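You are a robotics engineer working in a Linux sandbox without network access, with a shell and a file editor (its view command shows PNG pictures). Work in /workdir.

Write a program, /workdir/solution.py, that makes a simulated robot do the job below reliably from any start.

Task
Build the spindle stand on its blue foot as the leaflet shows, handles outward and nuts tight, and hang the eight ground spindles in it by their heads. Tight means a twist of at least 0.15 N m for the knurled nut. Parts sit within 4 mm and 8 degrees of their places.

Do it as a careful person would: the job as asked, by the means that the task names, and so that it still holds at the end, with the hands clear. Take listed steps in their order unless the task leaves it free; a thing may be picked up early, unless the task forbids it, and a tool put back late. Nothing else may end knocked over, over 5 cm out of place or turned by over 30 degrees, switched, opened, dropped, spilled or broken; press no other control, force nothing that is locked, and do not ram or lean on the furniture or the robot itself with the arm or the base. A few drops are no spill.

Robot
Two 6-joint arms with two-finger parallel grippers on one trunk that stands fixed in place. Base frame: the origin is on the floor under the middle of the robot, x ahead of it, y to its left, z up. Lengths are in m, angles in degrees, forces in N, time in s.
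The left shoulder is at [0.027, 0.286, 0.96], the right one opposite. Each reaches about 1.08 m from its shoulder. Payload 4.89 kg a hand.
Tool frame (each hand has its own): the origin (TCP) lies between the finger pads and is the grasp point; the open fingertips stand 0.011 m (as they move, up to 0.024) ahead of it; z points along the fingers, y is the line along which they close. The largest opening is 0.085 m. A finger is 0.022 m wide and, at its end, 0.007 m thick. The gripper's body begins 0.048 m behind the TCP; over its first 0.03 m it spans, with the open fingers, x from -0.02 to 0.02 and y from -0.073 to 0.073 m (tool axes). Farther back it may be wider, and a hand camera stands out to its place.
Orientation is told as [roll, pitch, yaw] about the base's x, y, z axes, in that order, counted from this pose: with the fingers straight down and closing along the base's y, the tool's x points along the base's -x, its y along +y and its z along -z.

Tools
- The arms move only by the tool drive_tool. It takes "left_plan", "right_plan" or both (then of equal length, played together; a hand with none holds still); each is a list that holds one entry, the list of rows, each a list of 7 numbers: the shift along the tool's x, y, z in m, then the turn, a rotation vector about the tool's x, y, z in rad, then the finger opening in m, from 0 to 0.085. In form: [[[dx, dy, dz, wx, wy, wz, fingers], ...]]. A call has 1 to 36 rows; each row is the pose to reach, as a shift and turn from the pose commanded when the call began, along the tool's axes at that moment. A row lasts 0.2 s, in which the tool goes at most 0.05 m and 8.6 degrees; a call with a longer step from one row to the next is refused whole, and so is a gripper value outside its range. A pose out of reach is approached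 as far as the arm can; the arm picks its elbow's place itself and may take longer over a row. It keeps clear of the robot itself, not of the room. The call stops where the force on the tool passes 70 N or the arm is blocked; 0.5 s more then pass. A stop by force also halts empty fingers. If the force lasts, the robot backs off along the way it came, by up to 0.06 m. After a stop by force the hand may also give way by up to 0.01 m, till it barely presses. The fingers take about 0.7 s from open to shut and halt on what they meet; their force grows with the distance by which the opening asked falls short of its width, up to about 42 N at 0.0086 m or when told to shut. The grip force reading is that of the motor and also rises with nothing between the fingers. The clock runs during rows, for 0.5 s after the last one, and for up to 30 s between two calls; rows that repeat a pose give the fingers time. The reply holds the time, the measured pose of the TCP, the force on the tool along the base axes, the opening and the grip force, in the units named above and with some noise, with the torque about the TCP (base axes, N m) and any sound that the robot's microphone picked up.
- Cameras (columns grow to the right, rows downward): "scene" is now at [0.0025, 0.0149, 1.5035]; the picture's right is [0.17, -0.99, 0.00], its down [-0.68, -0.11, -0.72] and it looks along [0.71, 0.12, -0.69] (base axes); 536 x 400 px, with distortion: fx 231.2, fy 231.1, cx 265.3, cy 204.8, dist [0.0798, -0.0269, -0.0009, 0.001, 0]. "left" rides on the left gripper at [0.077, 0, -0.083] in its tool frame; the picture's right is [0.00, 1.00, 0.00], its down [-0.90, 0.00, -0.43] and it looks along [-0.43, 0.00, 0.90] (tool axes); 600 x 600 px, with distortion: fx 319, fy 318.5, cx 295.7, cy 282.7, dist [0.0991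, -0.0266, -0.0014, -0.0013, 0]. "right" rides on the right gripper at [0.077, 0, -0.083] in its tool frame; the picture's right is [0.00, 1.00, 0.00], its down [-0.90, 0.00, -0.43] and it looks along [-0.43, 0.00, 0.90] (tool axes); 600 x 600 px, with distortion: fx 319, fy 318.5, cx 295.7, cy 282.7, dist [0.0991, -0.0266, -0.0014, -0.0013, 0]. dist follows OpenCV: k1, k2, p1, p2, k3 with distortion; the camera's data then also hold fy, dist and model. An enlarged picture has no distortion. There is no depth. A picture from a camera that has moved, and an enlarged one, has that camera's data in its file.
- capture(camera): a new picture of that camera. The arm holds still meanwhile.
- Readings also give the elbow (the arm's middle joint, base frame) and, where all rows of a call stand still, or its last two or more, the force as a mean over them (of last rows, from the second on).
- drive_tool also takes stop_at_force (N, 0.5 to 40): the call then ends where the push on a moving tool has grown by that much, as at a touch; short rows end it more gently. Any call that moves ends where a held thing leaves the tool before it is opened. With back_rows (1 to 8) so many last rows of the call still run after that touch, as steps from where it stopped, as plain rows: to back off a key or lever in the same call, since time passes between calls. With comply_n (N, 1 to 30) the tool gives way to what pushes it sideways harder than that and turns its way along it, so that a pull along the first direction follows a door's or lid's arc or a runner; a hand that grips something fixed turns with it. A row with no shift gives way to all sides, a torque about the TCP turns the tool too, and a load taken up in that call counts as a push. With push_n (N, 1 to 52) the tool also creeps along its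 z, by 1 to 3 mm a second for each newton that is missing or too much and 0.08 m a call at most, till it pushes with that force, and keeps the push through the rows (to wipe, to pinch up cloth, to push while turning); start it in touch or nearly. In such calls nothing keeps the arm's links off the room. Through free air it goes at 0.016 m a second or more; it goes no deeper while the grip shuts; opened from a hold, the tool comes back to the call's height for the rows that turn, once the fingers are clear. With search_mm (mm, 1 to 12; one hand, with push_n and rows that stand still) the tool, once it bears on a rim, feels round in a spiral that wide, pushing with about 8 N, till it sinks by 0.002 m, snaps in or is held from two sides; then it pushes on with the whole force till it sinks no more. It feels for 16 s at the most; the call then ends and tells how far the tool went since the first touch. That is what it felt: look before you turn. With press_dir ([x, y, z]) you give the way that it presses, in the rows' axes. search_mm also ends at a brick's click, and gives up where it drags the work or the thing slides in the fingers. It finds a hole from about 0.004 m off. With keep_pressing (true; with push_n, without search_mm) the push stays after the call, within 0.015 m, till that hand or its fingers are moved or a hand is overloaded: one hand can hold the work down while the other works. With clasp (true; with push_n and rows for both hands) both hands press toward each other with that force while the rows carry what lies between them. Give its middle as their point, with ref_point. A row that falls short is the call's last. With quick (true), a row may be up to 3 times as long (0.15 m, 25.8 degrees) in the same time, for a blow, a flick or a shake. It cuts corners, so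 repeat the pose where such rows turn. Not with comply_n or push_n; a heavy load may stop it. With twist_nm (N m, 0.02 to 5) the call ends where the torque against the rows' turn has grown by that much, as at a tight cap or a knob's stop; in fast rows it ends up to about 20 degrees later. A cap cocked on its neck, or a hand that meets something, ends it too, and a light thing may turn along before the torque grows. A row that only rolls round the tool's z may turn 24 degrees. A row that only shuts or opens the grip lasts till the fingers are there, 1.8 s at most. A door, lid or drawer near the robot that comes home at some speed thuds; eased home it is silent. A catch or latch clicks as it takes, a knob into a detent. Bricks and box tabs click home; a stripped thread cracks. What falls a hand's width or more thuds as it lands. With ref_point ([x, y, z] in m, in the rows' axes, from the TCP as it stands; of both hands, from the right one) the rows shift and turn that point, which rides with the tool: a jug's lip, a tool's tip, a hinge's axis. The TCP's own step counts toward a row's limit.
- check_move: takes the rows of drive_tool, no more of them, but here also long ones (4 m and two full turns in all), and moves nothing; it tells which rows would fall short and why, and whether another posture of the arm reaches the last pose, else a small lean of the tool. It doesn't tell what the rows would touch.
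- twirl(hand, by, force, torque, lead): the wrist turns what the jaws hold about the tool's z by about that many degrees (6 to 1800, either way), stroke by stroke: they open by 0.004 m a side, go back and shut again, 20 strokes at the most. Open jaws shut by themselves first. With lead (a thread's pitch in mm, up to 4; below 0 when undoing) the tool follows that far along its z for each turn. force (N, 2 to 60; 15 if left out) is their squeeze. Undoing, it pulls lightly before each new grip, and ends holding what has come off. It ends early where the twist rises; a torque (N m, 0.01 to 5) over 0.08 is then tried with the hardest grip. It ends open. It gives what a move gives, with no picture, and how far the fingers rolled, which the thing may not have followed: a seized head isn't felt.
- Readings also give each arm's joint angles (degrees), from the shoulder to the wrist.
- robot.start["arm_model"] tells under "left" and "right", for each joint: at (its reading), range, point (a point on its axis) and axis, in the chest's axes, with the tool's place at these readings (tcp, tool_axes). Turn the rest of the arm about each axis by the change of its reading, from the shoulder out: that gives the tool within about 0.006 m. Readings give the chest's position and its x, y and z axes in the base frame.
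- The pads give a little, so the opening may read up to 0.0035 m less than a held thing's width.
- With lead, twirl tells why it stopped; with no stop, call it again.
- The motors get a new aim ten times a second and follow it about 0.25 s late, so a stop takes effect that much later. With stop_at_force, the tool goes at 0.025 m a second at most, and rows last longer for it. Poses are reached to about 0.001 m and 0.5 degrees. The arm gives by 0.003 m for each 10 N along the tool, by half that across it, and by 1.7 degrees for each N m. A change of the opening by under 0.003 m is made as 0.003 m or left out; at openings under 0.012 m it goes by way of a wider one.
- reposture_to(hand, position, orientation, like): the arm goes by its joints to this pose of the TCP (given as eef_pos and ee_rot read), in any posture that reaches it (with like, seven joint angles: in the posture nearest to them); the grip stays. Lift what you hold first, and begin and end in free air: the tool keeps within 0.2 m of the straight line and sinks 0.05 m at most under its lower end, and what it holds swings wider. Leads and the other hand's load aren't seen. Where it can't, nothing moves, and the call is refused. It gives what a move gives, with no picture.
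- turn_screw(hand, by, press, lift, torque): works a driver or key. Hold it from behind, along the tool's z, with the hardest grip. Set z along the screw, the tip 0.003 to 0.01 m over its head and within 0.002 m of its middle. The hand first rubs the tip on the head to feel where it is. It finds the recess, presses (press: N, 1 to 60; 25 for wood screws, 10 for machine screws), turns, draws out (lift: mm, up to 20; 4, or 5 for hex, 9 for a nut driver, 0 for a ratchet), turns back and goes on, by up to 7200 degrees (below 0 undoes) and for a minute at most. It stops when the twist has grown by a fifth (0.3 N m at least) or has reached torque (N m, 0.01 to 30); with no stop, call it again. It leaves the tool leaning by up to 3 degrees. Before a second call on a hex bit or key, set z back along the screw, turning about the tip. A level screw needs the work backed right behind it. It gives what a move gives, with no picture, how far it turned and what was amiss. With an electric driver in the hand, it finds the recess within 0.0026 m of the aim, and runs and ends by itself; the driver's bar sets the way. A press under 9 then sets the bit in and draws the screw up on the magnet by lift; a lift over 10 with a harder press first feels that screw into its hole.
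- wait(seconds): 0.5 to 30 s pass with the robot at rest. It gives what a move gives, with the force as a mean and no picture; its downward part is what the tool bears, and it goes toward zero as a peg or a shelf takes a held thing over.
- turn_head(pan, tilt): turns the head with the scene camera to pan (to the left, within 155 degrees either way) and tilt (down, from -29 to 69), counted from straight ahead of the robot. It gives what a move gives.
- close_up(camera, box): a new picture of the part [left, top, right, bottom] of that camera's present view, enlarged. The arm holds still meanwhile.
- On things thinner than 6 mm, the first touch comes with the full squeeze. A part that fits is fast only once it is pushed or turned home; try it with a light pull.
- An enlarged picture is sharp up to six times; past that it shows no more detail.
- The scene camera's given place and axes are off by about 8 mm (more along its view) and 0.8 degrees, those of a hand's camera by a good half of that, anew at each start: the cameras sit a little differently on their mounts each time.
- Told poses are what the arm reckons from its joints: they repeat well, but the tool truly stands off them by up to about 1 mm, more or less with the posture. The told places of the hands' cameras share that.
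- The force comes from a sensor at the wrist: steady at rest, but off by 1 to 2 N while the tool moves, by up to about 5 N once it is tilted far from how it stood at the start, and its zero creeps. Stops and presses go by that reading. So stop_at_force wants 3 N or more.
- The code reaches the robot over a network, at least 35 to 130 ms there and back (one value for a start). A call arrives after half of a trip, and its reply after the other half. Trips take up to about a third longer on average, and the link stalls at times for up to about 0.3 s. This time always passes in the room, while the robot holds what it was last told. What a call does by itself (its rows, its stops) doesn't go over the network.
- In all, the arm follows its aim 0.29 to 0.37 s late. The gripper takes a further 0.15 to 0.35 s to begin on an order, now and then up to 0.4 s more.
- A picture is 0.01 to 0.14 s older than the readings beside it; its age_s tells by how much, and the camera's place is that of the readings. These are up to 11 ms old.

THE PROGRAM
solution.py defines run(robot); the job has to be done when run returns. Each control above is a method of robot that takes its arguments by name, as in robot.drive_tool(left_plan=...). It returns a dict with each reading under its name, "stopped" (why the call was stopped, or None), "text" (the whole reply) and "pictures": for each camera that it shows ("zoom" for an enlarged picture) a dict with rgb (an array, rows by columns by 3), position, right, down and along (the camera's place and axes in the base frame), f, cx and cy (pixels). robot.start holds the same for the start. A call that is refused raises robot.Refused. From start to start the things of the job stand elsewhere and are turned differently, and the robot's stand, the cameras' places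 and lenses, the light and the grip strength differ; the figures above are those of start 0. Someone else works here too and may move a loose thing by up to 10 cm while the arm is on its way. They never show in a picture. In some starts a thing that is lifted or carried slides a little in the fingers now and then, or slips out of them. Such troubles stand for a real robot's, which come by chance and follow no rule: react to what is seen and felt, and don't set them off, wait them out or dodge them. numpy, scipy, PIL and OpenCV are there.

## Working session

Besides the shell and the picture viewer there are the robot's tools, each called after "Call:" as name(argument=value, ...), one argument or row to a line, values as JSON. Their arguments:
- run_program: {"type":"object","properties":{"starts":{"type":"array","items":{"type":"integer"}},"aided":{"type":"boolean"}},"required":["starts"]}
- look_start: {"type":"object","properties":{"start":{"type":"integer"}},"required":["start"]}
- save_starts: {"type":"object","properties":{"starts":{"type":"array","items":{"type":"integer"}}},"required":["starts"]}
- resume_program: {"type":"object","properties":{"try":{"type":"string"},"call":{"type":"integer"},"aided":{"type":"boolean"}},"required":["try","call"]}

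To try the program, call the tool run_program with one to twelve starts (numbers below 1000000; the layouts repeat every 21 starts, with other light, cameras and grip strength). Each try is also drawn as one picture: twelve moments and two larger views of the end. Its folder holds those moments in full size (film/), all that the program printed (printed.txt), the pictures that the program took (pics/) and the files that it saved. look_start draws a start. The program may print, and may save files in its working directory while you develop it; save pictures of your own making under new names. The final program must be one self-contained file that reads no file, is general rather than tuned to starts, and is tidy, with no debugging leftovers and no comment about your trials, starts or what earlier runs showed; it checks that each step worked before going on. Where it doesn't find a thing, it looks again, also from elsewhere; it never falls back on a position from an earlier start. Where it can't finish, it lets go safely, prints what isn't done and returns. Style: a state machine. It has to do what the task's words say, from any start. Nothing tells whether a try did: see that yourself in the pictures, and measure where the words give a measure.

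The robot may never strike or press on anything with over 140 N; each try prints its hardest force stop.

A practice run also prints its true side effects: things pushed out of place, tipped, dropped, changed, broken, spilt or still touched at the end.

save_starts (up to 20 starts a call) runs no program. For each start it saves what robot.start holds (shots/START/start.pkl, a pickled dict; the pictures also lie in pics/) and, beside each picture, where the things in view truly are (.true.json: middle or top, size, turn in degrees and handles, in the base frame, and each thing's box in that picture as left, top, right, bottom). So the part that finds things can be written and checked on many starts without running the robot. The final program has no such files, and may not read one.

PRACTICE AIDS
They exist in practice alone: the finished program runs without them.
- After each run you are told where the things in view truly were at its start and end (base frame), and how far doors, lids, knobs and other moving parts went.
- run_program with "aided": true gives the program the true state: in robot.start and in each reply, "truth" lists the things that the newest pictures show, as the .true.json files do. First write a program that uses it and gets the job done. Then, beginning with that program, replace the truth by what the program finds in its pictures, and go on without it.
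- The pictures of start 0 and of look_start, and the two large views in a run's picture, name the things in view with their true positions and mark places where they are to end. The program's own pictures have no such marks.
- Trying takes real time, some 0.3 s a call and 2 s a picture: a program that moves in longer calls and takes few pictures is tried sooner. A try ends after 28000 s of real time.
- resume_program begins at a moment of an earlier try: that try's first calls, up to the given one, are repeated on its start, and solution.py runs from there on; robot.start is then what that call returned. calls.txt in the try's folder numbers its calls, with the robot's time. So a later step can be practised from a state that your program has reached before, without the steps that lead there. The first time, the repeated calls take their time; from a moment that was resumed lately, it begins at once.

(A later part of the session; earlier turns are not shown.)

Call:
run_program(
  starts=[432,392,426,430,434,437,411,420,423,428],
  aided=true,
)

```text
start 432: the program ran to its end; ended at 421 s after 275 calls; force stops 0; side effects: none; picture: runs/058_start432/film.png
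truly, at the start (base frame, m): stand foot middle [0.711, 0.136, 0.757], turned 14.0 degrees; hole plate middle [0.804, 0.453, 0.775], turned -86.0 degrees; lifting handle middle [0.594, 0.546, 0.754], turned 14.0 degrees; lifting handle middle [0.658, 0.401, 0.754], turned 136.0 degrees; stand leg middle [0.651, -0.092, 0.83], turned -80.0 degrees; stand leg middle [0.661, -0.151, 0.83], turned -80.0 degrees; stand leg middle [0.671, -0.21, 0.83], turned -80.0 degrees; stand leg middle [0.681, -0.269, 0.83], turned -80.0 degrees; ground spindle middle [0.766, -0.05, 0.772], turned -80.0 degrees; ground spindle middle [0.771, -0.081, 0.772], turned -80.0 degrees; ground spindle middle [0.777, -0.113, 0.772], turned -80.0 degrees; ground spindle middle [0.782, -0.145, 0.772], turned -80.0 degrees; ground spindle middle [0.787, -0.176, 0.772], turned -80.0 degrees; ground spindle middle [0.793, -0.208, 0.772], turned -80.0 degrees; ground spindle middle [0.798, -0.239, 0.772], turned -80.0 degrees; ground spindle middle [0.803, -0.271, 0.772], turned -80.0 degrees
truly, at the end (base frame, m): stand foot middle [0.673, 0.139, 0.757], turned 89.0 degrees; hole plate middle [0.673, 0.139, 0.877], turned -91.0 degrees; lifting handle middle [0.672, 0.029, 0.884], turned -91.0 degrees; stand leg middle [0.724, 0.233, 0.824], turned -1.0 degrees; stand leg middle [0.722, 0.043, 0.824], turned -1.0 degrees; stand leg middle [0.624, 0.234, 0.824], turned -1.0 degrees; stand leg middle [0.622, 0.044, 0.824], turned -91.0 degrees; ground spindle middle [0.766, -0.05, 0.772], turned -80.0 degrees; ground spindle middle [0.771, -0.081, 0.772], turned -80.0 degrees; ground spindle middle [0.777, -0.113, 0.772], turned -80.0 degrees; ground spindle middle [0.782, -0.145, 0.772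], turned -80.0 degrees; ground spindle middle [0.787, -0.176, 0.772], turned -80.0 degrees; ground spindle middle [0.793, -0.208, 0.772], turned -80.0 degrees; ground spindle middle [0.798, -0.239, 0.772], turned -80.0 degrees; ground spindle middle [0.803, -0.271, 0.772], turned -80.0 degrees; knurled nut middle [0.601, -0.062, 0.758], turned 145.0 degrees

start 392: the program ran to its end; ended at 372 s after 247 calls; force stops 0; side effects: none; picture: runs/058_start392/film.png
truly, at the start (base frame, m): stand foot middle [0.743, 0.229, 0.757], turned -84.0 degrees; hole plate middle [0.9, 0.576, 0.775], turned -85.0 degrees; lifting handle middle [0.723, 0.653, 0.754], turned 51.0 degrees; lifting handle middle [0.811, 0.493, 0.754], turned 172.0 degrees; stand leg middle [0.708, 0.023, 0.83], turned -96.0 degrees; stand leg middle [0.702, -0.037, 0.83], turned -96.0 degrees; stand leg middle [0.696, -0.097, 0.83], turned -96.0 degrees; stand leg middle [0.69, -0.156, 0.83], turned -96.0 degrees; ground spindle middle [0.829, 0.032, 0.772], turned -96.0 degrees; ground spindle middle [0.826, 0.001, 0.772], turned -96.0 degrees; ground spindle middle [0.823, -0.031, 0.772], turned -96.0 degrees; ground spindle middle [0.82, -0.063, 0.772], turned -96.0 degrees; ground spindle middle [0.816, -0.095, 0.772], turned -96.0 degrees; ground spindle middle [0.813, -0.127, 0.772], turned -96.0 degrees; ground spindle middle [0.81, -0.159, 0.772], turned -96.0 degrees; ground spindle middle [0.807, -0.19, 0.772], turned -96.0 degrees
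truly, at the end (base frame, m): stand foot middle [0.703, 0.245, 0.757], turned -82.0 degrees; hole plate middle [0.703, 0.244, 0.877], turned -82.0 degrees; lifting handle middle [0.719, 0.136, 0.884], turned -83.0 degrees; lifting handle middle [0.811, 0.495, 0.754], turned 172.0 degrees; stand leg middle [0.74, 0.346, 0.824], turned 8.0 degrees; stand leg middle [0.766, 0.157, 0.824], turned 8.0 degrees; stand leg middle [0.641, 0.332, 0.824], turned 8.0 degrees; stand leg middle [0.667, 0.144, 0.824], turned -82.0 degrees; ground spindle middle [0.829, 0.032, 0.772], turned -96.0 degrees; ground spindle middle [0.826, 0.001, 0.772], turned -96.0 degrees; ground spindle middle [0.823, -0.031, 0.772], turned -96.0 degrees; ground spindle middle [0.819, -0.063, 0.772], turned -96.0 degrees; ground spindle middle [0.816, -0.095, 0.772], turned -96.0 degrees; ground spindle middle [0.813, -0.127, 0.772], turned -96.0 degrees; ground spindle middle [0.81, -0.159, 0.772], turned -96.0 degrees; ground spindle middle [0.807, -0.19, 0.772], turned -96.0 degrees

start 426: the program ran to its end; ended at 386 s after 235 calls; force stops 0; side effects: none; picture: runs/058_start426/film.png
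truly, at the start (base frame, m): stand foot middle [0.696, 0.176, 0.757], turned 176.0 degrees; hole plate middle [0.787, 0.529, 0.775], turned -88.0 degrees; lifting handle middle [0.675, 0.611, 0.754], turned 36.0 degrees; lifting handle middle [0.637, 0.37, 0.752], turned 7.0 degrees; stand leg middle [0.709, 0.005, 0.83], turned -92.0 degrees; stand leg middle [0.708, -0.055, 0.83], turned -92.0 degrees; stand leg middle [0.706, -0.115, 0.83], turned -92.0 degrees; stand leg middle [0.704, -0.175, 0.83], turned -92.0 degrees; ground spindle middle [0.83, 0.024, 0.772], turned -92.0 degrees; ground spindle middle [0.829, -0.008, 0.772], turned -92.0 degrees; ground spindle middle [0.828, -0.04, 0.772], turned -92.0 degrees; ground spindle middle [0.827, -0.072, 0.772], turned -92.0 degrees; ground spindle middle [0.826, -0.104, 0.772], turned -92.0 degrees; ground spindle middle [0.826, -0.136, 0.772], turned -92.0 degrees; ground spindle middle [0.825, -0.168, 0.772], turned -92.0 degrees; ground spindle middle [0.824, -0.2, 0.772], turned -92.0 degrees
truly, at the end (base frame, m): stand foot middle [0.71, 0.202, 0.757], turned 90.0 degrees; hole plate middle [0.711, 0.201, 0.877], turned -90.0 degrees; lifting handle middle [0.711, 0.091, 0.884], turned -90.0 degrees; lifting handle middle [0.634, 0.377, 0.753], turned 2.0 degrees; stand leg middle [0.76, 0.297, 0.824], turned 0.0 degrees; stand leg middle [0.76, 0.107, 0.824], turned 0.0 degrees; stand leg middle [0.66, 0.297, 0.824], turned 1.0 degrees; stand leg middle [0.66, 0.107, 0.824], turned -90.0 degrees; ground spindle middle [0.83, 0.024, 0.772], turned -92.0 degrees; ground spindle middle [0.829, -0.008, 0.772], turned -92.0 degrees; ground spindle middle [0.828, -0.04, 0.772], turned -92.0 degrees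; ground spindle middle [0.827, -0.072, 0.772], turned -92.0 degrees; ground spindle middle [0.826, -0.104, 0.772], turned -92.0 degrees; ground spindle middle [0.826, -0.136, 0.772], turned -92.0 degrees; ground spindle middle [0.825, -0.168, 0.772], turned -92.0 degrees; ground spindle middle [0.824, -0.2, 0.772], turned -92.0 degrees

start 430: the program ran to its end; ended at 407 s after 261 calls; force stops 0; side effects: none; picture: runs/058_start430/film.png
truly, at the start (base frame, m): stand foot middle [0.755, 0.131, 0.757], turned -87.0 degrees; hole plate middle [0.824, 0.461, 0.775], turned -88.0 degrees; lifting handle middle [0.614, 0.505, 0.754], turned 143.0 degrees; lifting handle middle [0.671, 0.351, 0.754], turned -82.0 degrees; stand leg middle [0.663, -0.093, 0.83], turned -93.0 degrees; stand leg middle [0.659, -0.153, 0.83], turned -93.0 degrees; stand leg middle [0.656, -0.213, 0.83], turned -93.0 degrees; stand leg middle [0.653, -0.273, 0.83], turned -93.0 degrees; ground spindle middle [0.784, -0.077, 0.772], turned -93.0 degrees; ground spindle middle [0.782, -0.109, 0.772], turned -93.0 degrees; ground spindle middle [0.78, -0.141, 0.772], turned -93.0 degrees; ground spindle middle [0.779, -0.173, 0.772], turned -93.0 degrees; ground spindle middle [0.777, -0.205, 0.772], turned -93.0 degrees; ground spindle middle [0.775, -0.237, 0.772], turned -93.0 degrees; ground spindle middle [0.774, -0.269, 0.772], turned -93.0 degrees; ground spindle middle [0.772, -0.301, 0.772], turned -93.0 degrees
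truly, at the end (base frame, m): stand foot middle [0.654, 0.137, 0.757], turned -82.0 degrees; hole plate middle [0.653, 0.136, 0.877], turned -82.0 degrees; lifting handle middle [0.67, 0.028, 0.884], turned -82.0 degrees; lifting handle middle [0.67, 0.351, 0.754], turned -82.0 degrees; stand leg middle [0.69, 0.238, 0.824], turned 8.0 degrees; stand leg middle [0.717, 0.05, 0.824], turned 8.0 degrees; stand leg middle [0.591, 0.223, 0.824], turned 8.0 degrees; stand leg middle [0.618, 0.035, 0.824], turned -82.0 degrees; ground spindle middle [0.785, -0.077, 0.772], turned -93.0 degrees; ground spindle middle [0.783, -0.109, 0.772], turned -93.0 degrees; ground spindle middle [0.781, -0.141, 0.772], turned -93.0 degrees; ground spindle middle [0.78, -0.173, 0.772], turned -93.0 degrees; ground spindle middle [0.778, -0.205, 0.772], turned -93.0 degrees; ground spindle middle [0.776, -0.237, 0.772], turned -93.0 degrees; ground spindle middle [0.774, -0.269, 0.772], turned -93.0 degrees; ground spindle middle [0.773, -0.301, 0.772], turned -93.0 degrees

start 434: the program ran to its end; ended at 378 s after 255 calls; force stops 0; side effects: none; picture: runs/058_start434/film.png
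truly, at the start (base frame, m): stand foot middle [0.743, 0.229, 0.757], turned -84.0 degrees; hole plate middle [0.9, 0.576, 0.775], turned -85.0 degrees; lifting handle middle [0.723, 0.653, 0.754], turned 51.0 degrees; lifting handle middle [0.811, 0.493, 0.754], turned 172.0 degrees; stand leg middle [0.708, 0.023, 0.83], turned -96.0 degrees; stand leg middle [0.702, -0.037, 0.83], turned -96.0 degrees; stand leg middle [0.696, -0.097, 0.83], turned -96.0 degrees; stand leg middle [0.69, -0.156, 0.83], turned -96.0 degrees; ground spindle middle [0.829, 0.032, 0.772], turned -96.0 degrees; ground spindle middle [0.826, 0.001, 0.772], turned -96.0 degrees; ground spindle middle [0.823, -0.031, 0.772], turned -96.0 degrees; ground spindle middle [0.82, -0.063, 0.772], turned -96.0 degrees; ground spindle middle [0.816, -0.095, 0.772], turned -96.0 degrees; ground spindle middle [0.813, -0.127, 0.772], turned -96.0 degrees; ground spindle middle [0.81, -0.159, 0.772], turned -96.0 degrees; ground spindle middle [0.807, -0.19, 0.772], turned -96.0 degrees
truly, at the end (base frame, m): stand foot middle [0.703, 0.246, 0.757], turned -82.0 degrees; hole plate middle [0.702, 0.245, 0.877], turned -82.0 degrees; lifting handle middle [0.717, 0.137, 0.884], turned -82.0 degrees; lifting handle middle [0.811, 0.493, 0.754], turned 172.0 degrees; stand leg middle [0.739, 0.347, 0.824], turned 8.0 degrees; stand leg middle [0.765, 0.158, 0.824], turned 8.0 degrees; stand leg middle [0.64, 0.333, 0.824], turned 8.0 degrees; stand leg middle [0.666, 0.145, 0.824], turned -82.0 degrees; ground spindle middle [0.827, 0.033, 0.772], turned -96.0 degrees; ground spindle middle [0.824, 0.001, 0.772], turned -96.0 degrees; ground spindle middle [0.821, -0.031, 0.772], turned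 -96.0 degrees; ground spindle middle [0.818, -0.063, 0.772], turned -96.0 degrees; ground spindle middle [0.815, -0.095, 0.772], turned -96.0 degrees; ground spindle middle [0.812, -0.127, 0.772], turned -96.0 degrees; ground spindle middle [0.808, -0.158, 0.772], turned -96.0 degrees; ground spindle middle [0.805, -0.19, 0.772], turned -96.0 degrees

start 437: the program ran to its end; ended at 628 s after 358 calls; force stops 0; side effects: none; picture: runs/058_start437/film.png
truly, at the start (base frame, m): stand foot middle [0.69, 0.083, 0.757], turned 167.0 degrees; hole plate middle [0.803, 0.461, 0.775], turned -98.0 degrees; lifting handle middle [0.674, 0.535, 0.754], turned 171.0 degrees; lifting handle middle [0.654, 0.344, 0.754], turned 166.0 degrees; stand leg middle [0.676, -0.099, 0.83], turned -88.0 degrees; stand leg middle [0.678, -0.159, 0.83], turned -88.0 degrees; stand leg middle [0.681, -0.219, 0.83], turned -88.0 degrees; stand leg middle [0.683, -0.279, 0.83], turned -88.0 degrees; ground spindle middle [0.795, -0.072, 0.772], turned -88.0 degrees; ground spindle middle [0.796, -0.104, 0.772], turned -88.0 degrees; ground spindle middle [0.797, -0.136, 0.772], turned -88.0 degrees; ground spindle middle [0.799, -0.168, 0.772], turned -88.0 degrees; ground spindle middle [0.8, -0.2, 0.772], turned -88.0 degrees; ground spindle middle [0.801, -0.232, 0.772], turned -88.0 degrees; ground spindle middle [0.803, -0.264, 0.772], turned -88.0 degrees; ground spindle middle [0.804, -0.296, 0.772], turned -88.0 degrees
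truly, at the end (base frame, m): stand foot middle [0.674, 0.121, 0.757], turned 90.0 degrees; hole plate middle [0.674, 0.121, 0.877], turned -90.0 degrees; lifting handle middle [0.674, 0.01, 0.884], turned -90.0 degrees; lifting handle middle [0.654, 0.344, 0.754], turned 166.0 degrees; stand leg middle [0.724, 0.216, 0.824], turned 0.0 degrees; stand leg middle [0.725, 0.026, 0.824], turned 0.0 degrees; stand leg middle [0.624, 0.216, 0.824], turned 0.0 degrees; stand leg middle [0.625, 0.025, 0.824], turned -90.0 degrees; ground spindle middle [0.795, -0.072, 0.772], turned -88.0 degrees; ground spindle middle [0.796, -0.104, 0.772], turned -88.0 degrees; ground spindle middle [0.797, -0.136, 0.772], turned -88.0 degrees; ground spindle middle [0.799, -0.168, 0.772], turned -88.0 degrees; ground spindle middle [0.8, -0.2, 0.772], turned -88.0 degrees; ground spindle middle [0.801, -0.232, 0.772], turned -88.0 degrees; ground spindle middle [0.803, -0.264, 0.772], turned -88.0 degrees; ground spindle middle [0.804, -0.296, 0.772], turned -88.0 degrees
#89 #89 the left arm was stopped: stopped in row 16 (left hand): the held thing left the tool; the commanded pose 
#89 SEAT_LEG: the left arm was stopped: stopped in row 16 (left hand): the held thing left the tool; the commanded
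#317 FETCH_HANDLE: the handle is no longer where it was

start 411: the program ran to its end; ended at 376 s after 245 calls; force stops 0; side effects: none; picture: runs/058_start411/film.png
truly, at the start (base frame, m): stand foot middle [0.711, 0.136, 0.757], turned 14.0 degrees; hole plate middle [0.804, 0.453, 0.775], turned -86.0 degrees; lifting handle middle [0.594, 0.546, 0.754], turned 14.0 degrees; lifting handle middle [0.658, 0.401, 0.754], turned 136.0 degrees; stand leg middle [0.651, -0.092, 0.83], turned -80.0 degrees; stand leg middle [0.661, -0.151, 0.83], turned -80.0 degrees; stand leg middle [0.671, -0.21, 0.83], turned -80.0 degrees; stand leg middle [0.681, -0.269, 0.83], turned -80.0 degrees; ground spindle middle [0.766, -0.05, 0.772], turned -80.0 degrees; ground spindle middle [0.771, -0.081, 0.772], turned -80.0 degrees; ground spindle middle [0.777, -0.113, 0.772], turned -80.0 degrees; ground spindle middle [0.782, -0.145, 0.772], turned -80.0 degrees; ground spindle middle [0.787, -0.176, 0.772], turned -80.0 degrees; ground spindle middle [0.793, -0.208, 0.772], turned -80.0 degrees; ground spindle middle [0.798, -0.239, 0.772], turned -80.0 degrees; ground spindle middle [0.803, -0.271, 0.772], turned -80.0 degrees
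truly, at the end (base frame, m): stand foot middle [0.664, 0.136, 0.757], turned 90.0 degrees; hole plate middle [0.664, 0.137, 0.877], turned -90.0 degrees; lifting handle middle [0.663, 0.026, 0.884], turned -90.0 degrees; stand leg middle [0.715, 0.231, 0.824], turned 0.0 degrees; stand leg middle [0.714, 0.041, 0.824], turned 0.0 degrees; stand leg middle [0.614, 0.231, 0.824], turned 0.0 degrees; stand leg middle [0.614, 0.041, 0.824], turned -90.0 degrees; ground spindle middle [0.766, -0.051, 0.772], turned -80.0 degrees; ground spindle middle [0.771, -0.083, 0.772], turned -80.0 degrees; ground spindle middle [0.777, -0.114, 0.772], turned -80.0 degrees; ground spindle middle [0.782, -0.146, 0.772], turned -80.0 degrees; ground spindle middle [0.788, -0.177, 0.772], turned -80.0 degrees; ground spindle middle [0.793, -0.209, 0.772], turned -80.0 degrees; ground spindle middle [0.799, -0.24, 0.772], turned -80.0 degrees; ground spindle middle [0.804, -0.272, 0.772], turned -80.0 degrees; knurled nut middle [0.601, -0.064, 0.758], turned 145.0 degrees

start 420: the program ran to its end; ended at 450 s after 294 calls; force stops 0; side effects: none; picture: runs/058_start420/film.png
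truly, at the start (base frame, m): stand foot middle [0.812, 0.118, 0.757], turned -110.0 degrees; hole plate middle [0.883, 0.45, 0.775], turned -84.0 degrees; lifting handle middle [0.703, 0.542, 0.754], turned -136.0 degrees; lifting handle middle [0.737, 0.363, 0.754], turned -84.0 degrees; stand leg middle [0.77, -0.094, 0.83], turned -89.0 degrees; stand leg middle [0.772, -0.154, 0.83], turned -89.0 degrees; stand leg middle [0.773, -0.214, 0.83], turned -89.0 degrees; stand leg middle [0.775, -0.274, 0.83], turned -89.0 degrees; ground spindle middle [0.89, -0.069, 0.772], turned -89.0 degrees; ground spindle middle [0.89, -0.101, 0.772], turned -89.0 degrees; ground spindle middle [0.891, -0.133, 0.772], turned -89.0 degrees; ground spindle middle [0.892, -0.165, 0.772], turned -89.0 degrees; ground spindle middle [0.893, -0.197, 0.772], turned -89.0 degrees; ground spindle middle [0.893, -0.229, 0.772], turned -89.0 degrees; ground spindle middle [0.894, -0.261, 0.772], turned -89.0 degrees; ground spindle middle [0.895, -0.293, 0.772], turned -89.0 degrees
truly, at the end (base frame, m): stand foot middle [0.742, 0.129, 0.757], turned -90.0 degrees; hole plate middle [0.742, 0.129, 0.877], turned -90.0 degrees; lifting handle middle [0.743, 0.019, 0.884], turned -90.0 degrees; stand leg middle [0.791, 0.224, 0.824], turned 0.0 degrees; stand leg middle [0.793, 0.034, 0.824], turned 0.0 degrees; stand leg middle [0.691, 0.224, 0.824], turned 0.0 degrees; stand leg middle [0.692, 0.034, 0.824], turned -90.0 degrees; ground spindle middle [0.89, -0.069, 0.772], turned -89.0 degrees; ground spindle middle [0.891, -0.101, 0.772], turned -89.0 degrees; ground spindle middle [0.892, -0.133, 0.772], turned -89.0 degrees; ground spindle middle [0.892, -0.165, 0.772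], turned -89.0 degrees; ground spindle middle [0.893, -0.197, 0.772], turned -89.0 degrees; ground spindle middle [0.894, -0.229, 0.772], turned -89.0 degrees; ground spindle middle [0.894, -0.261, 0.772], turned -89.0 degrees; ground spindle middle [0.895, -0.293, 0.772], turned -89.0 degrees; knurled nut middle [0.672, -0.101, 0.758], turned 152.0 degrees
#249 FETCH_HANDLE: the handle is no longer where it was

start 423: the program ran to its end; ended at 392 s after 264 calls; force stops 0; side effects: none; picture: runs/058_start423/film.png
truly, at the start (base frame, m): stand foot middle [0.75, 0.158, 0.757], turned 154.0 degrees; hole plate middle [0.885, 0.483, 0.775], turned -92.0 degrees; lifting handle middle [0.71, 0.598, 0.754], turned 57.0 degrees; lifting handle middle [0.735, 0.383, 0.754], turned 123.0 degrees; stand leg middle [0.715, -0.04, 0.83], turned -90.0 degrees; stand leg middle [0.715, -0.1, 0.83], turned -90.0 degrees; stand leg middle [0.715, -0.16, 0.83], turned -90.0 degrees; stand leg middle [0.715, -0.22, 0.83], turned -90.0 degrees; ground spindle middle [0.835, -0.018, 0.772], turned -90.0 degrees; ground spindle middle [0.835, -0.05, 0.772], turned -90.0 degrees; ground spindle middle [0.835, -0.082, 0.772], turned -90.0 degrees; ground spindle middle [0.835, -0.114, 0.772], turned -90.0 degrees; ground spindle middle [0.835, -0.146, 0.772], turned -90.0 degrees; ground spindle middle [0.835, -0.178, 0.772], turned -90.0 degrees; ground spindle middle [0.835, -0.21, 0.772], turned -90.0 degrees; ground spindle middle [0.835, -0.242, 0.772], turned -90.0 degrees
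truly, at the end (base frame, m): stand foot middle [0.713, 0.172, 0.757], turned 91.0 degrees; hole plate middle [0.713, 0.172, 0.877], turned -88.0 degrees; lifting handle middle [0.715, 0.061, 0.884], turned -88.0 degrees; stand leg middle [0.761, 0.268, 0.824], turned 1.0 degrees; stand leg middle [0.765, 0.078, 0.824], turned 1.0 degrees; stand leg middle [0.661, 0.266, 0.824], turned 1.0 degrees; stand leg middle [0.665, 0.076, 0.824], turned -89.0 degrees; ground spindle middle [0.835, -0.018, 0.772], turned -90.0 degrees; ground spindle middle [0.835, -0.05, 0.772], turned -90.0 degrees; ground spindle middle [0.835, -0.082, 0.772], turned -90.0 degrees; ground spindle middle [0.835, -0.114, 0.772], turned -90.0 degrees; ground spindle middle [0.835, -0.146, 0.772], turned -90.0 degrees; ground spindle middle [0.835, -0.178, 0.772], turned -90.0 degrees; ground spindle middle [0.835, -0.21, 0.772], turned -90.0 degrees; ground spindle middle [0.835, -0.242, 0.772], turned -90.0 degrees; knurled nut middle [0.645, -0.01, 0.758], turned 18.0 degrees

start 428: the program ran to its end; ended at 416 s after 261 calls; force stops 0; side effects: none; picture: runs/058_start428/film.png
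truly, at the start (base frame, m): stand foot middle [0.832, 0.227, 0.757], turned -160.0 degrees; hole plate middle [0.9, 0.572, 0.775], turned -86.0 degrees; lifting handle middle [0.716, 0.672, 0.754], turned 88.0 degrees; lifting handle middle [0.75, 0.491, 0.754], turned -86.0 degrees; stand leg middle [0.765, 0.01, 0.83], turned -90.0 degrees; stand leg middle [0.765, -0.05, 0.83], turned -90.0 degrees; stand leg middle [0.765, -0.11, 0.83], turned -90.0 degrees; stand leg middle [0.765, -0.17, 0.83], turned -90.0 degrees; ground spindle middle [0.885, 0.032, 0.772], turned -90.0 degrees; ground spindle middle [0.885, 0.0, 0.772], turned -90.0 degrees; ground spindle middle [0.885, -0.032, 0.772], turned -90.0 degrees; ground spindle middle [0.885, -0.064, 0.772], turned -90.0 degrees; ground spindle middle [0.885, -0.096, 0.772], turned -90.0 degrees; ground spindle middle [0.885, -0.128, 0.772], turned -90.0 degrees; ground spindle middle [0.885, -0.16, 0.772], turned -90.0 degrees; ground spindle middle [0.885, -0.192, 0.772], turned -90.0 degrees
truly, at the end (base frame, m): stand foot middle [0.748, 0.243, 0.757], turned -90.0 degrees; hole plate middle [0.748, 0.243, 0.877], turned -90.0 degrees; lifting handle middle [0.747, 0.133, 0.884], turned -90.0 degrees; lifting handle middle [0.75, 0.491, 0.754], turned -86.0 degrees; stand leg middle [0.798, 0.338, 0.824], turned 0.0 degrees; stand leg middle [0.798, 0.148, 0.824], turned 0.0 degrees; stand leg middle [0.698, 0.338, 0.824], turned 0.0 degrees; stand leg middle [0.698, 0.148, 0.824], turned -90.0 degrees; ground spindle middle [0.885, 0.032, 0.772], turned -90.0 degrees; ground spindle middle [0.885, 0.0, 0.772], turned -90.0 degrees; ground spindle middle [0.885, -0.032, 0.772], turned -90.0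 degrees; ground spindle middle [0.885, -0.064, 0.772], turned -90.0 degrees; ground spindle middle [0.885, -0.096, 0.772], turned -90.0 degrees; ground spindle middle [0.885, -0.128, 0.772], turned -90.0 degrees; ground spindle middle [0.885, -0.16, 0.772], turned -90.0 degrees; ground spindle middle [0.885, -0.192, 0.772], turned -90.0 degrees
```

```bash
cd /workdir && cp final_055.py solution.py && ls runs | tail -12
```

```text
056_start439
057_start432
058_start392
058_start411
058_start420
058_start423
058_start426
058_start428
058_start430
058_start432
058_start434
058_start437
```

```bash
cd /workdir && cmp solution.py final_055.py && echo same; for d in runs/058_*; do echo $d; grep -E "edge|goal|rack \[" $d/log.txt | head -5; grep -ciE "blocked|Traceback" $d/log.txt; done
```

```text
same
runs/058_start392
#10 rack [ 0.6945 -0.0672  0.75  ] -6.0 0.6845
#33 edge 0.5185 101
#39 goal [0.7045 0.2432 0.7732] -82.0 5
0
runs/058_start411
#10 rack [ 0.6672 -0.1801  0.75  ] 10.0 0.6764
#33 edge 0.5182 101
#39 goal [0.6672 0.1313 0.7733] -90.0 8
0
runs/058_start420
#10 rack [ 0.7712 -0.1816  0.75  ] 2.0 0.6745
#33 edge 0.6192 101
#39 goal [0.74   0.1263 0.7727] -90.0 9
#255 rack [ 0.7733 -0.1798  0.7487] 2.0 0.7312
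0
runs/058_start423
#9 rack [ 0.7162 -0.1317  0.75  ] 0.0 0.6905
#32 edge 0.5672 101
#38 goal [0.7162 0.1723 0.773 ] -90.0 9
0
runs/058_start426
#10 rack [ 0.7082 -0.0841  0.75  ] -2.0 0.6201
#33 edge 0.5202 101
#39 goal [0.7082 0.1918 0.7732] -90.0 7
0
runs/058_start428
#10 rack [ 0.772  -0.0857  0.75  ] 0.0 0.6647
#33 edge 0.617 101
#39 goal [0.75   0.2383 0.7734] -90.0 9
0
runs/058_start430
#9 rack [ 0.6535 -0.1785  0.75  ] -2.0 0.654
#32 edge 0.5165 101
#38 goal [0.6535 0.1373 0.7725] -82.0 9
0
runs/058_start432
#10 rack [ 0.6723 -0.1834  0.75  ] 10.0 0.6572
#33 edge 0.5173 101
#39 goal [0.6723 0.136  0.773 ] -90.0 8
0
runs/058_start434
#10 rack [ 0.6922 -0.0734  0.75  ] -6.0 0.6581
#33 edge 0.5162 101
#39 goal [0.7022 0.2449 0.7724] -82.0 4
0
runs/058_start437
#10 rack [ 0.6745 -0.1943  0.75  ] 2.0 0.6949
#33 edge 0.5165 101
#39 goal [0.6745 0.1175 0.7725] -90.0 8
#96 rack [ 0.678  -0.1877  0.7485] 2.0 0.7115
#323 rack [ 0.6778 -0.1877  0.7485] 2.0 0.766
0
```

```bash
cd /workdir && python3 dev/final.py && cp final.py final_059.py && rm -rf src_059 && cp -r src src_059 && diff final_055.py final.py; python3 -m pyflakes final.py 2>/dev/null; wc -l final.py; grep -nE "note\(|checkpoint|pickle|open\(|truth" final.py | head; cp final.py solution.py
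```

```text
unused in socket_shape {'eye'}
unused in block_shape {'eye'}
unused in hole_shape {'eye'}
unused in plate_shape {'eye'}
unused in head_face {'eye'}
never used: set()
undefined: set()
long lines: [] lines 3233
998a999
> NEAREST_BENCH, RACK_TO_FRONT, EDGE_BERTH = 0.42, 0.2, 0.025
1023a1025
>         self.front = NEAREST_BENCH
1058,1059c1060
<         front = 0.42 if self.rack is None else self.rack.p[0] - 0.2
<         boxes = self.tall_things() + [(Pose([front + 0.5, 0, arm.top - 0.1]), (0.5, 2.0, 0.1))]
---
>         boxes = self.tall_things() + [(Pose([self.front + 0.5, 0, arm.top - 0.1]), (0.5, 2.0, 0.1))]
1069c1070
<             neighbour = Pose([front + 0.36, rack.p[1] - 0.68, arm.top - 0.1])
---
>             neighbour = Pose([rack.p[0] + 0.16, rack.p[1] - 0.68, arm.top - 0.1])
1311a1313,1324
>     def find_front(self):
>         """See how far the dark floor shows before the bench; the arms may use that room, less a berth."""
>         plan = Plan(np.array([self.rack.p[0] - RACK_TO_FRONT + 0.15, self.stand.p[1], self.top]), 0.15, 0.003)
>         for view in self.views(self.left, plan.points[15, 50], 0.33):
>             colours, seen = plan.colours(view)
>             brightness, columns = colours.mean(-1), seen[:35].all(0)
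>             if columns.sum() > 30:
>                 floor = brightness[:, columns] < 0.6 * np.percentile(brightness[seen], 80)
>                 depth = np.percentile(floor.argmin(0), 20) * plan.cell
>                 self.front = plan.points[0, 0, 0] + np.clip(depth - EDGE_BERTH, 0, 0.055)
>                 return
> 
1636,1638c1649,1650
< def in_reach(bench, goal):
<     """Whether the left hand can do all the steps on a stand that ends a little off this pose."""
<     stand = Pose(goal.p + [-0.012, 0.012, 0], about(Z, goal.yaw - 5))
---
> def ease_of_building(bench, stand):
>     """In how many ways, up to three, the left hand can lower the plate on a stand; none if it cannot work above it."""
1640,1641c1652,1660
<     with_plate = [Pose(stand([0, -0.07, PLATE_TOP + up]), tool_axes(stand.yaw + 90, 90, 90)) for up in (0, 0.04)]
<     return bench.left.reaches(*with_plate, *above)
---
>     ways = [[Pose(stand([aside, -0.07, PLATE_TOP + up]), tool_axes(stand.yaw + 90, 90, 90)) for up in (-0.005, 0.035)]
>             for aside in (0.0, 0.03, -0.03, 0.05, -0.05)]
>     return bench.left.reaches(*above) * min(sum(bench.allows(bench.left, *way) for way in ways), 3)
> 
> 
> def ease_around(bench, goal):
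>     """The same, summed over a pose and the poses a little to either side of it at which the foot may end."""
>     return sum(ease_of_building(bench, Pose(goal.p + side * np.array([0.012, -0.012, 0]), about(Z, goal.yaw + 4 * side)))
>                for side in (-1, 0, 1))
1658a1678
>     goals = []
1663,1666c1683,1687
<         goal = Pose([x, y, bench.stand.p[2]], about(Z, yaw))
<         if in_reach(bench, goal):
<             return at_height(pivot, goal.p[2]), goal
<     raise Setback("there is no place for the foot within reach")
---
>         goals.append(Pose([x, y, bench.stand.p[2]], about(Z, yaw)))
>     goal = max(goals, key=lambda goal: ease_around(bench, goal))
>     if not ease_of_building(bench, goal):
>         raise Setback("there is no place for the foot within reach")
>     return at_height(pivot, goal.p[2]), goal
2981a3003
>         bench.front = bench.rack.p[0] - RACK_TO_FRONT
2983a3006
>         bench.find_front()
2992c3015,3016
<             if norm(bench.stand.p - goal.p) < 0.012 and abs(wrap(bench.stand.yaw - goal.yaw)) < 6:
---
>             near = norm(bench.stand.p - goal.p) < 0.012 and abs(wrap(bench.stand.yaw - goal.yaw)) < 6
>             if near and ease_of_building(bench, bench.stand):
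3233 final.py
1579:def ways_into_the_open(bench, things, pose):
1598:    tips, ways = box_corners(0.011, 0.007, fingertip_lead(0), fingertip_lead(0)), ways_into_the_open(bench, things, pose)
```

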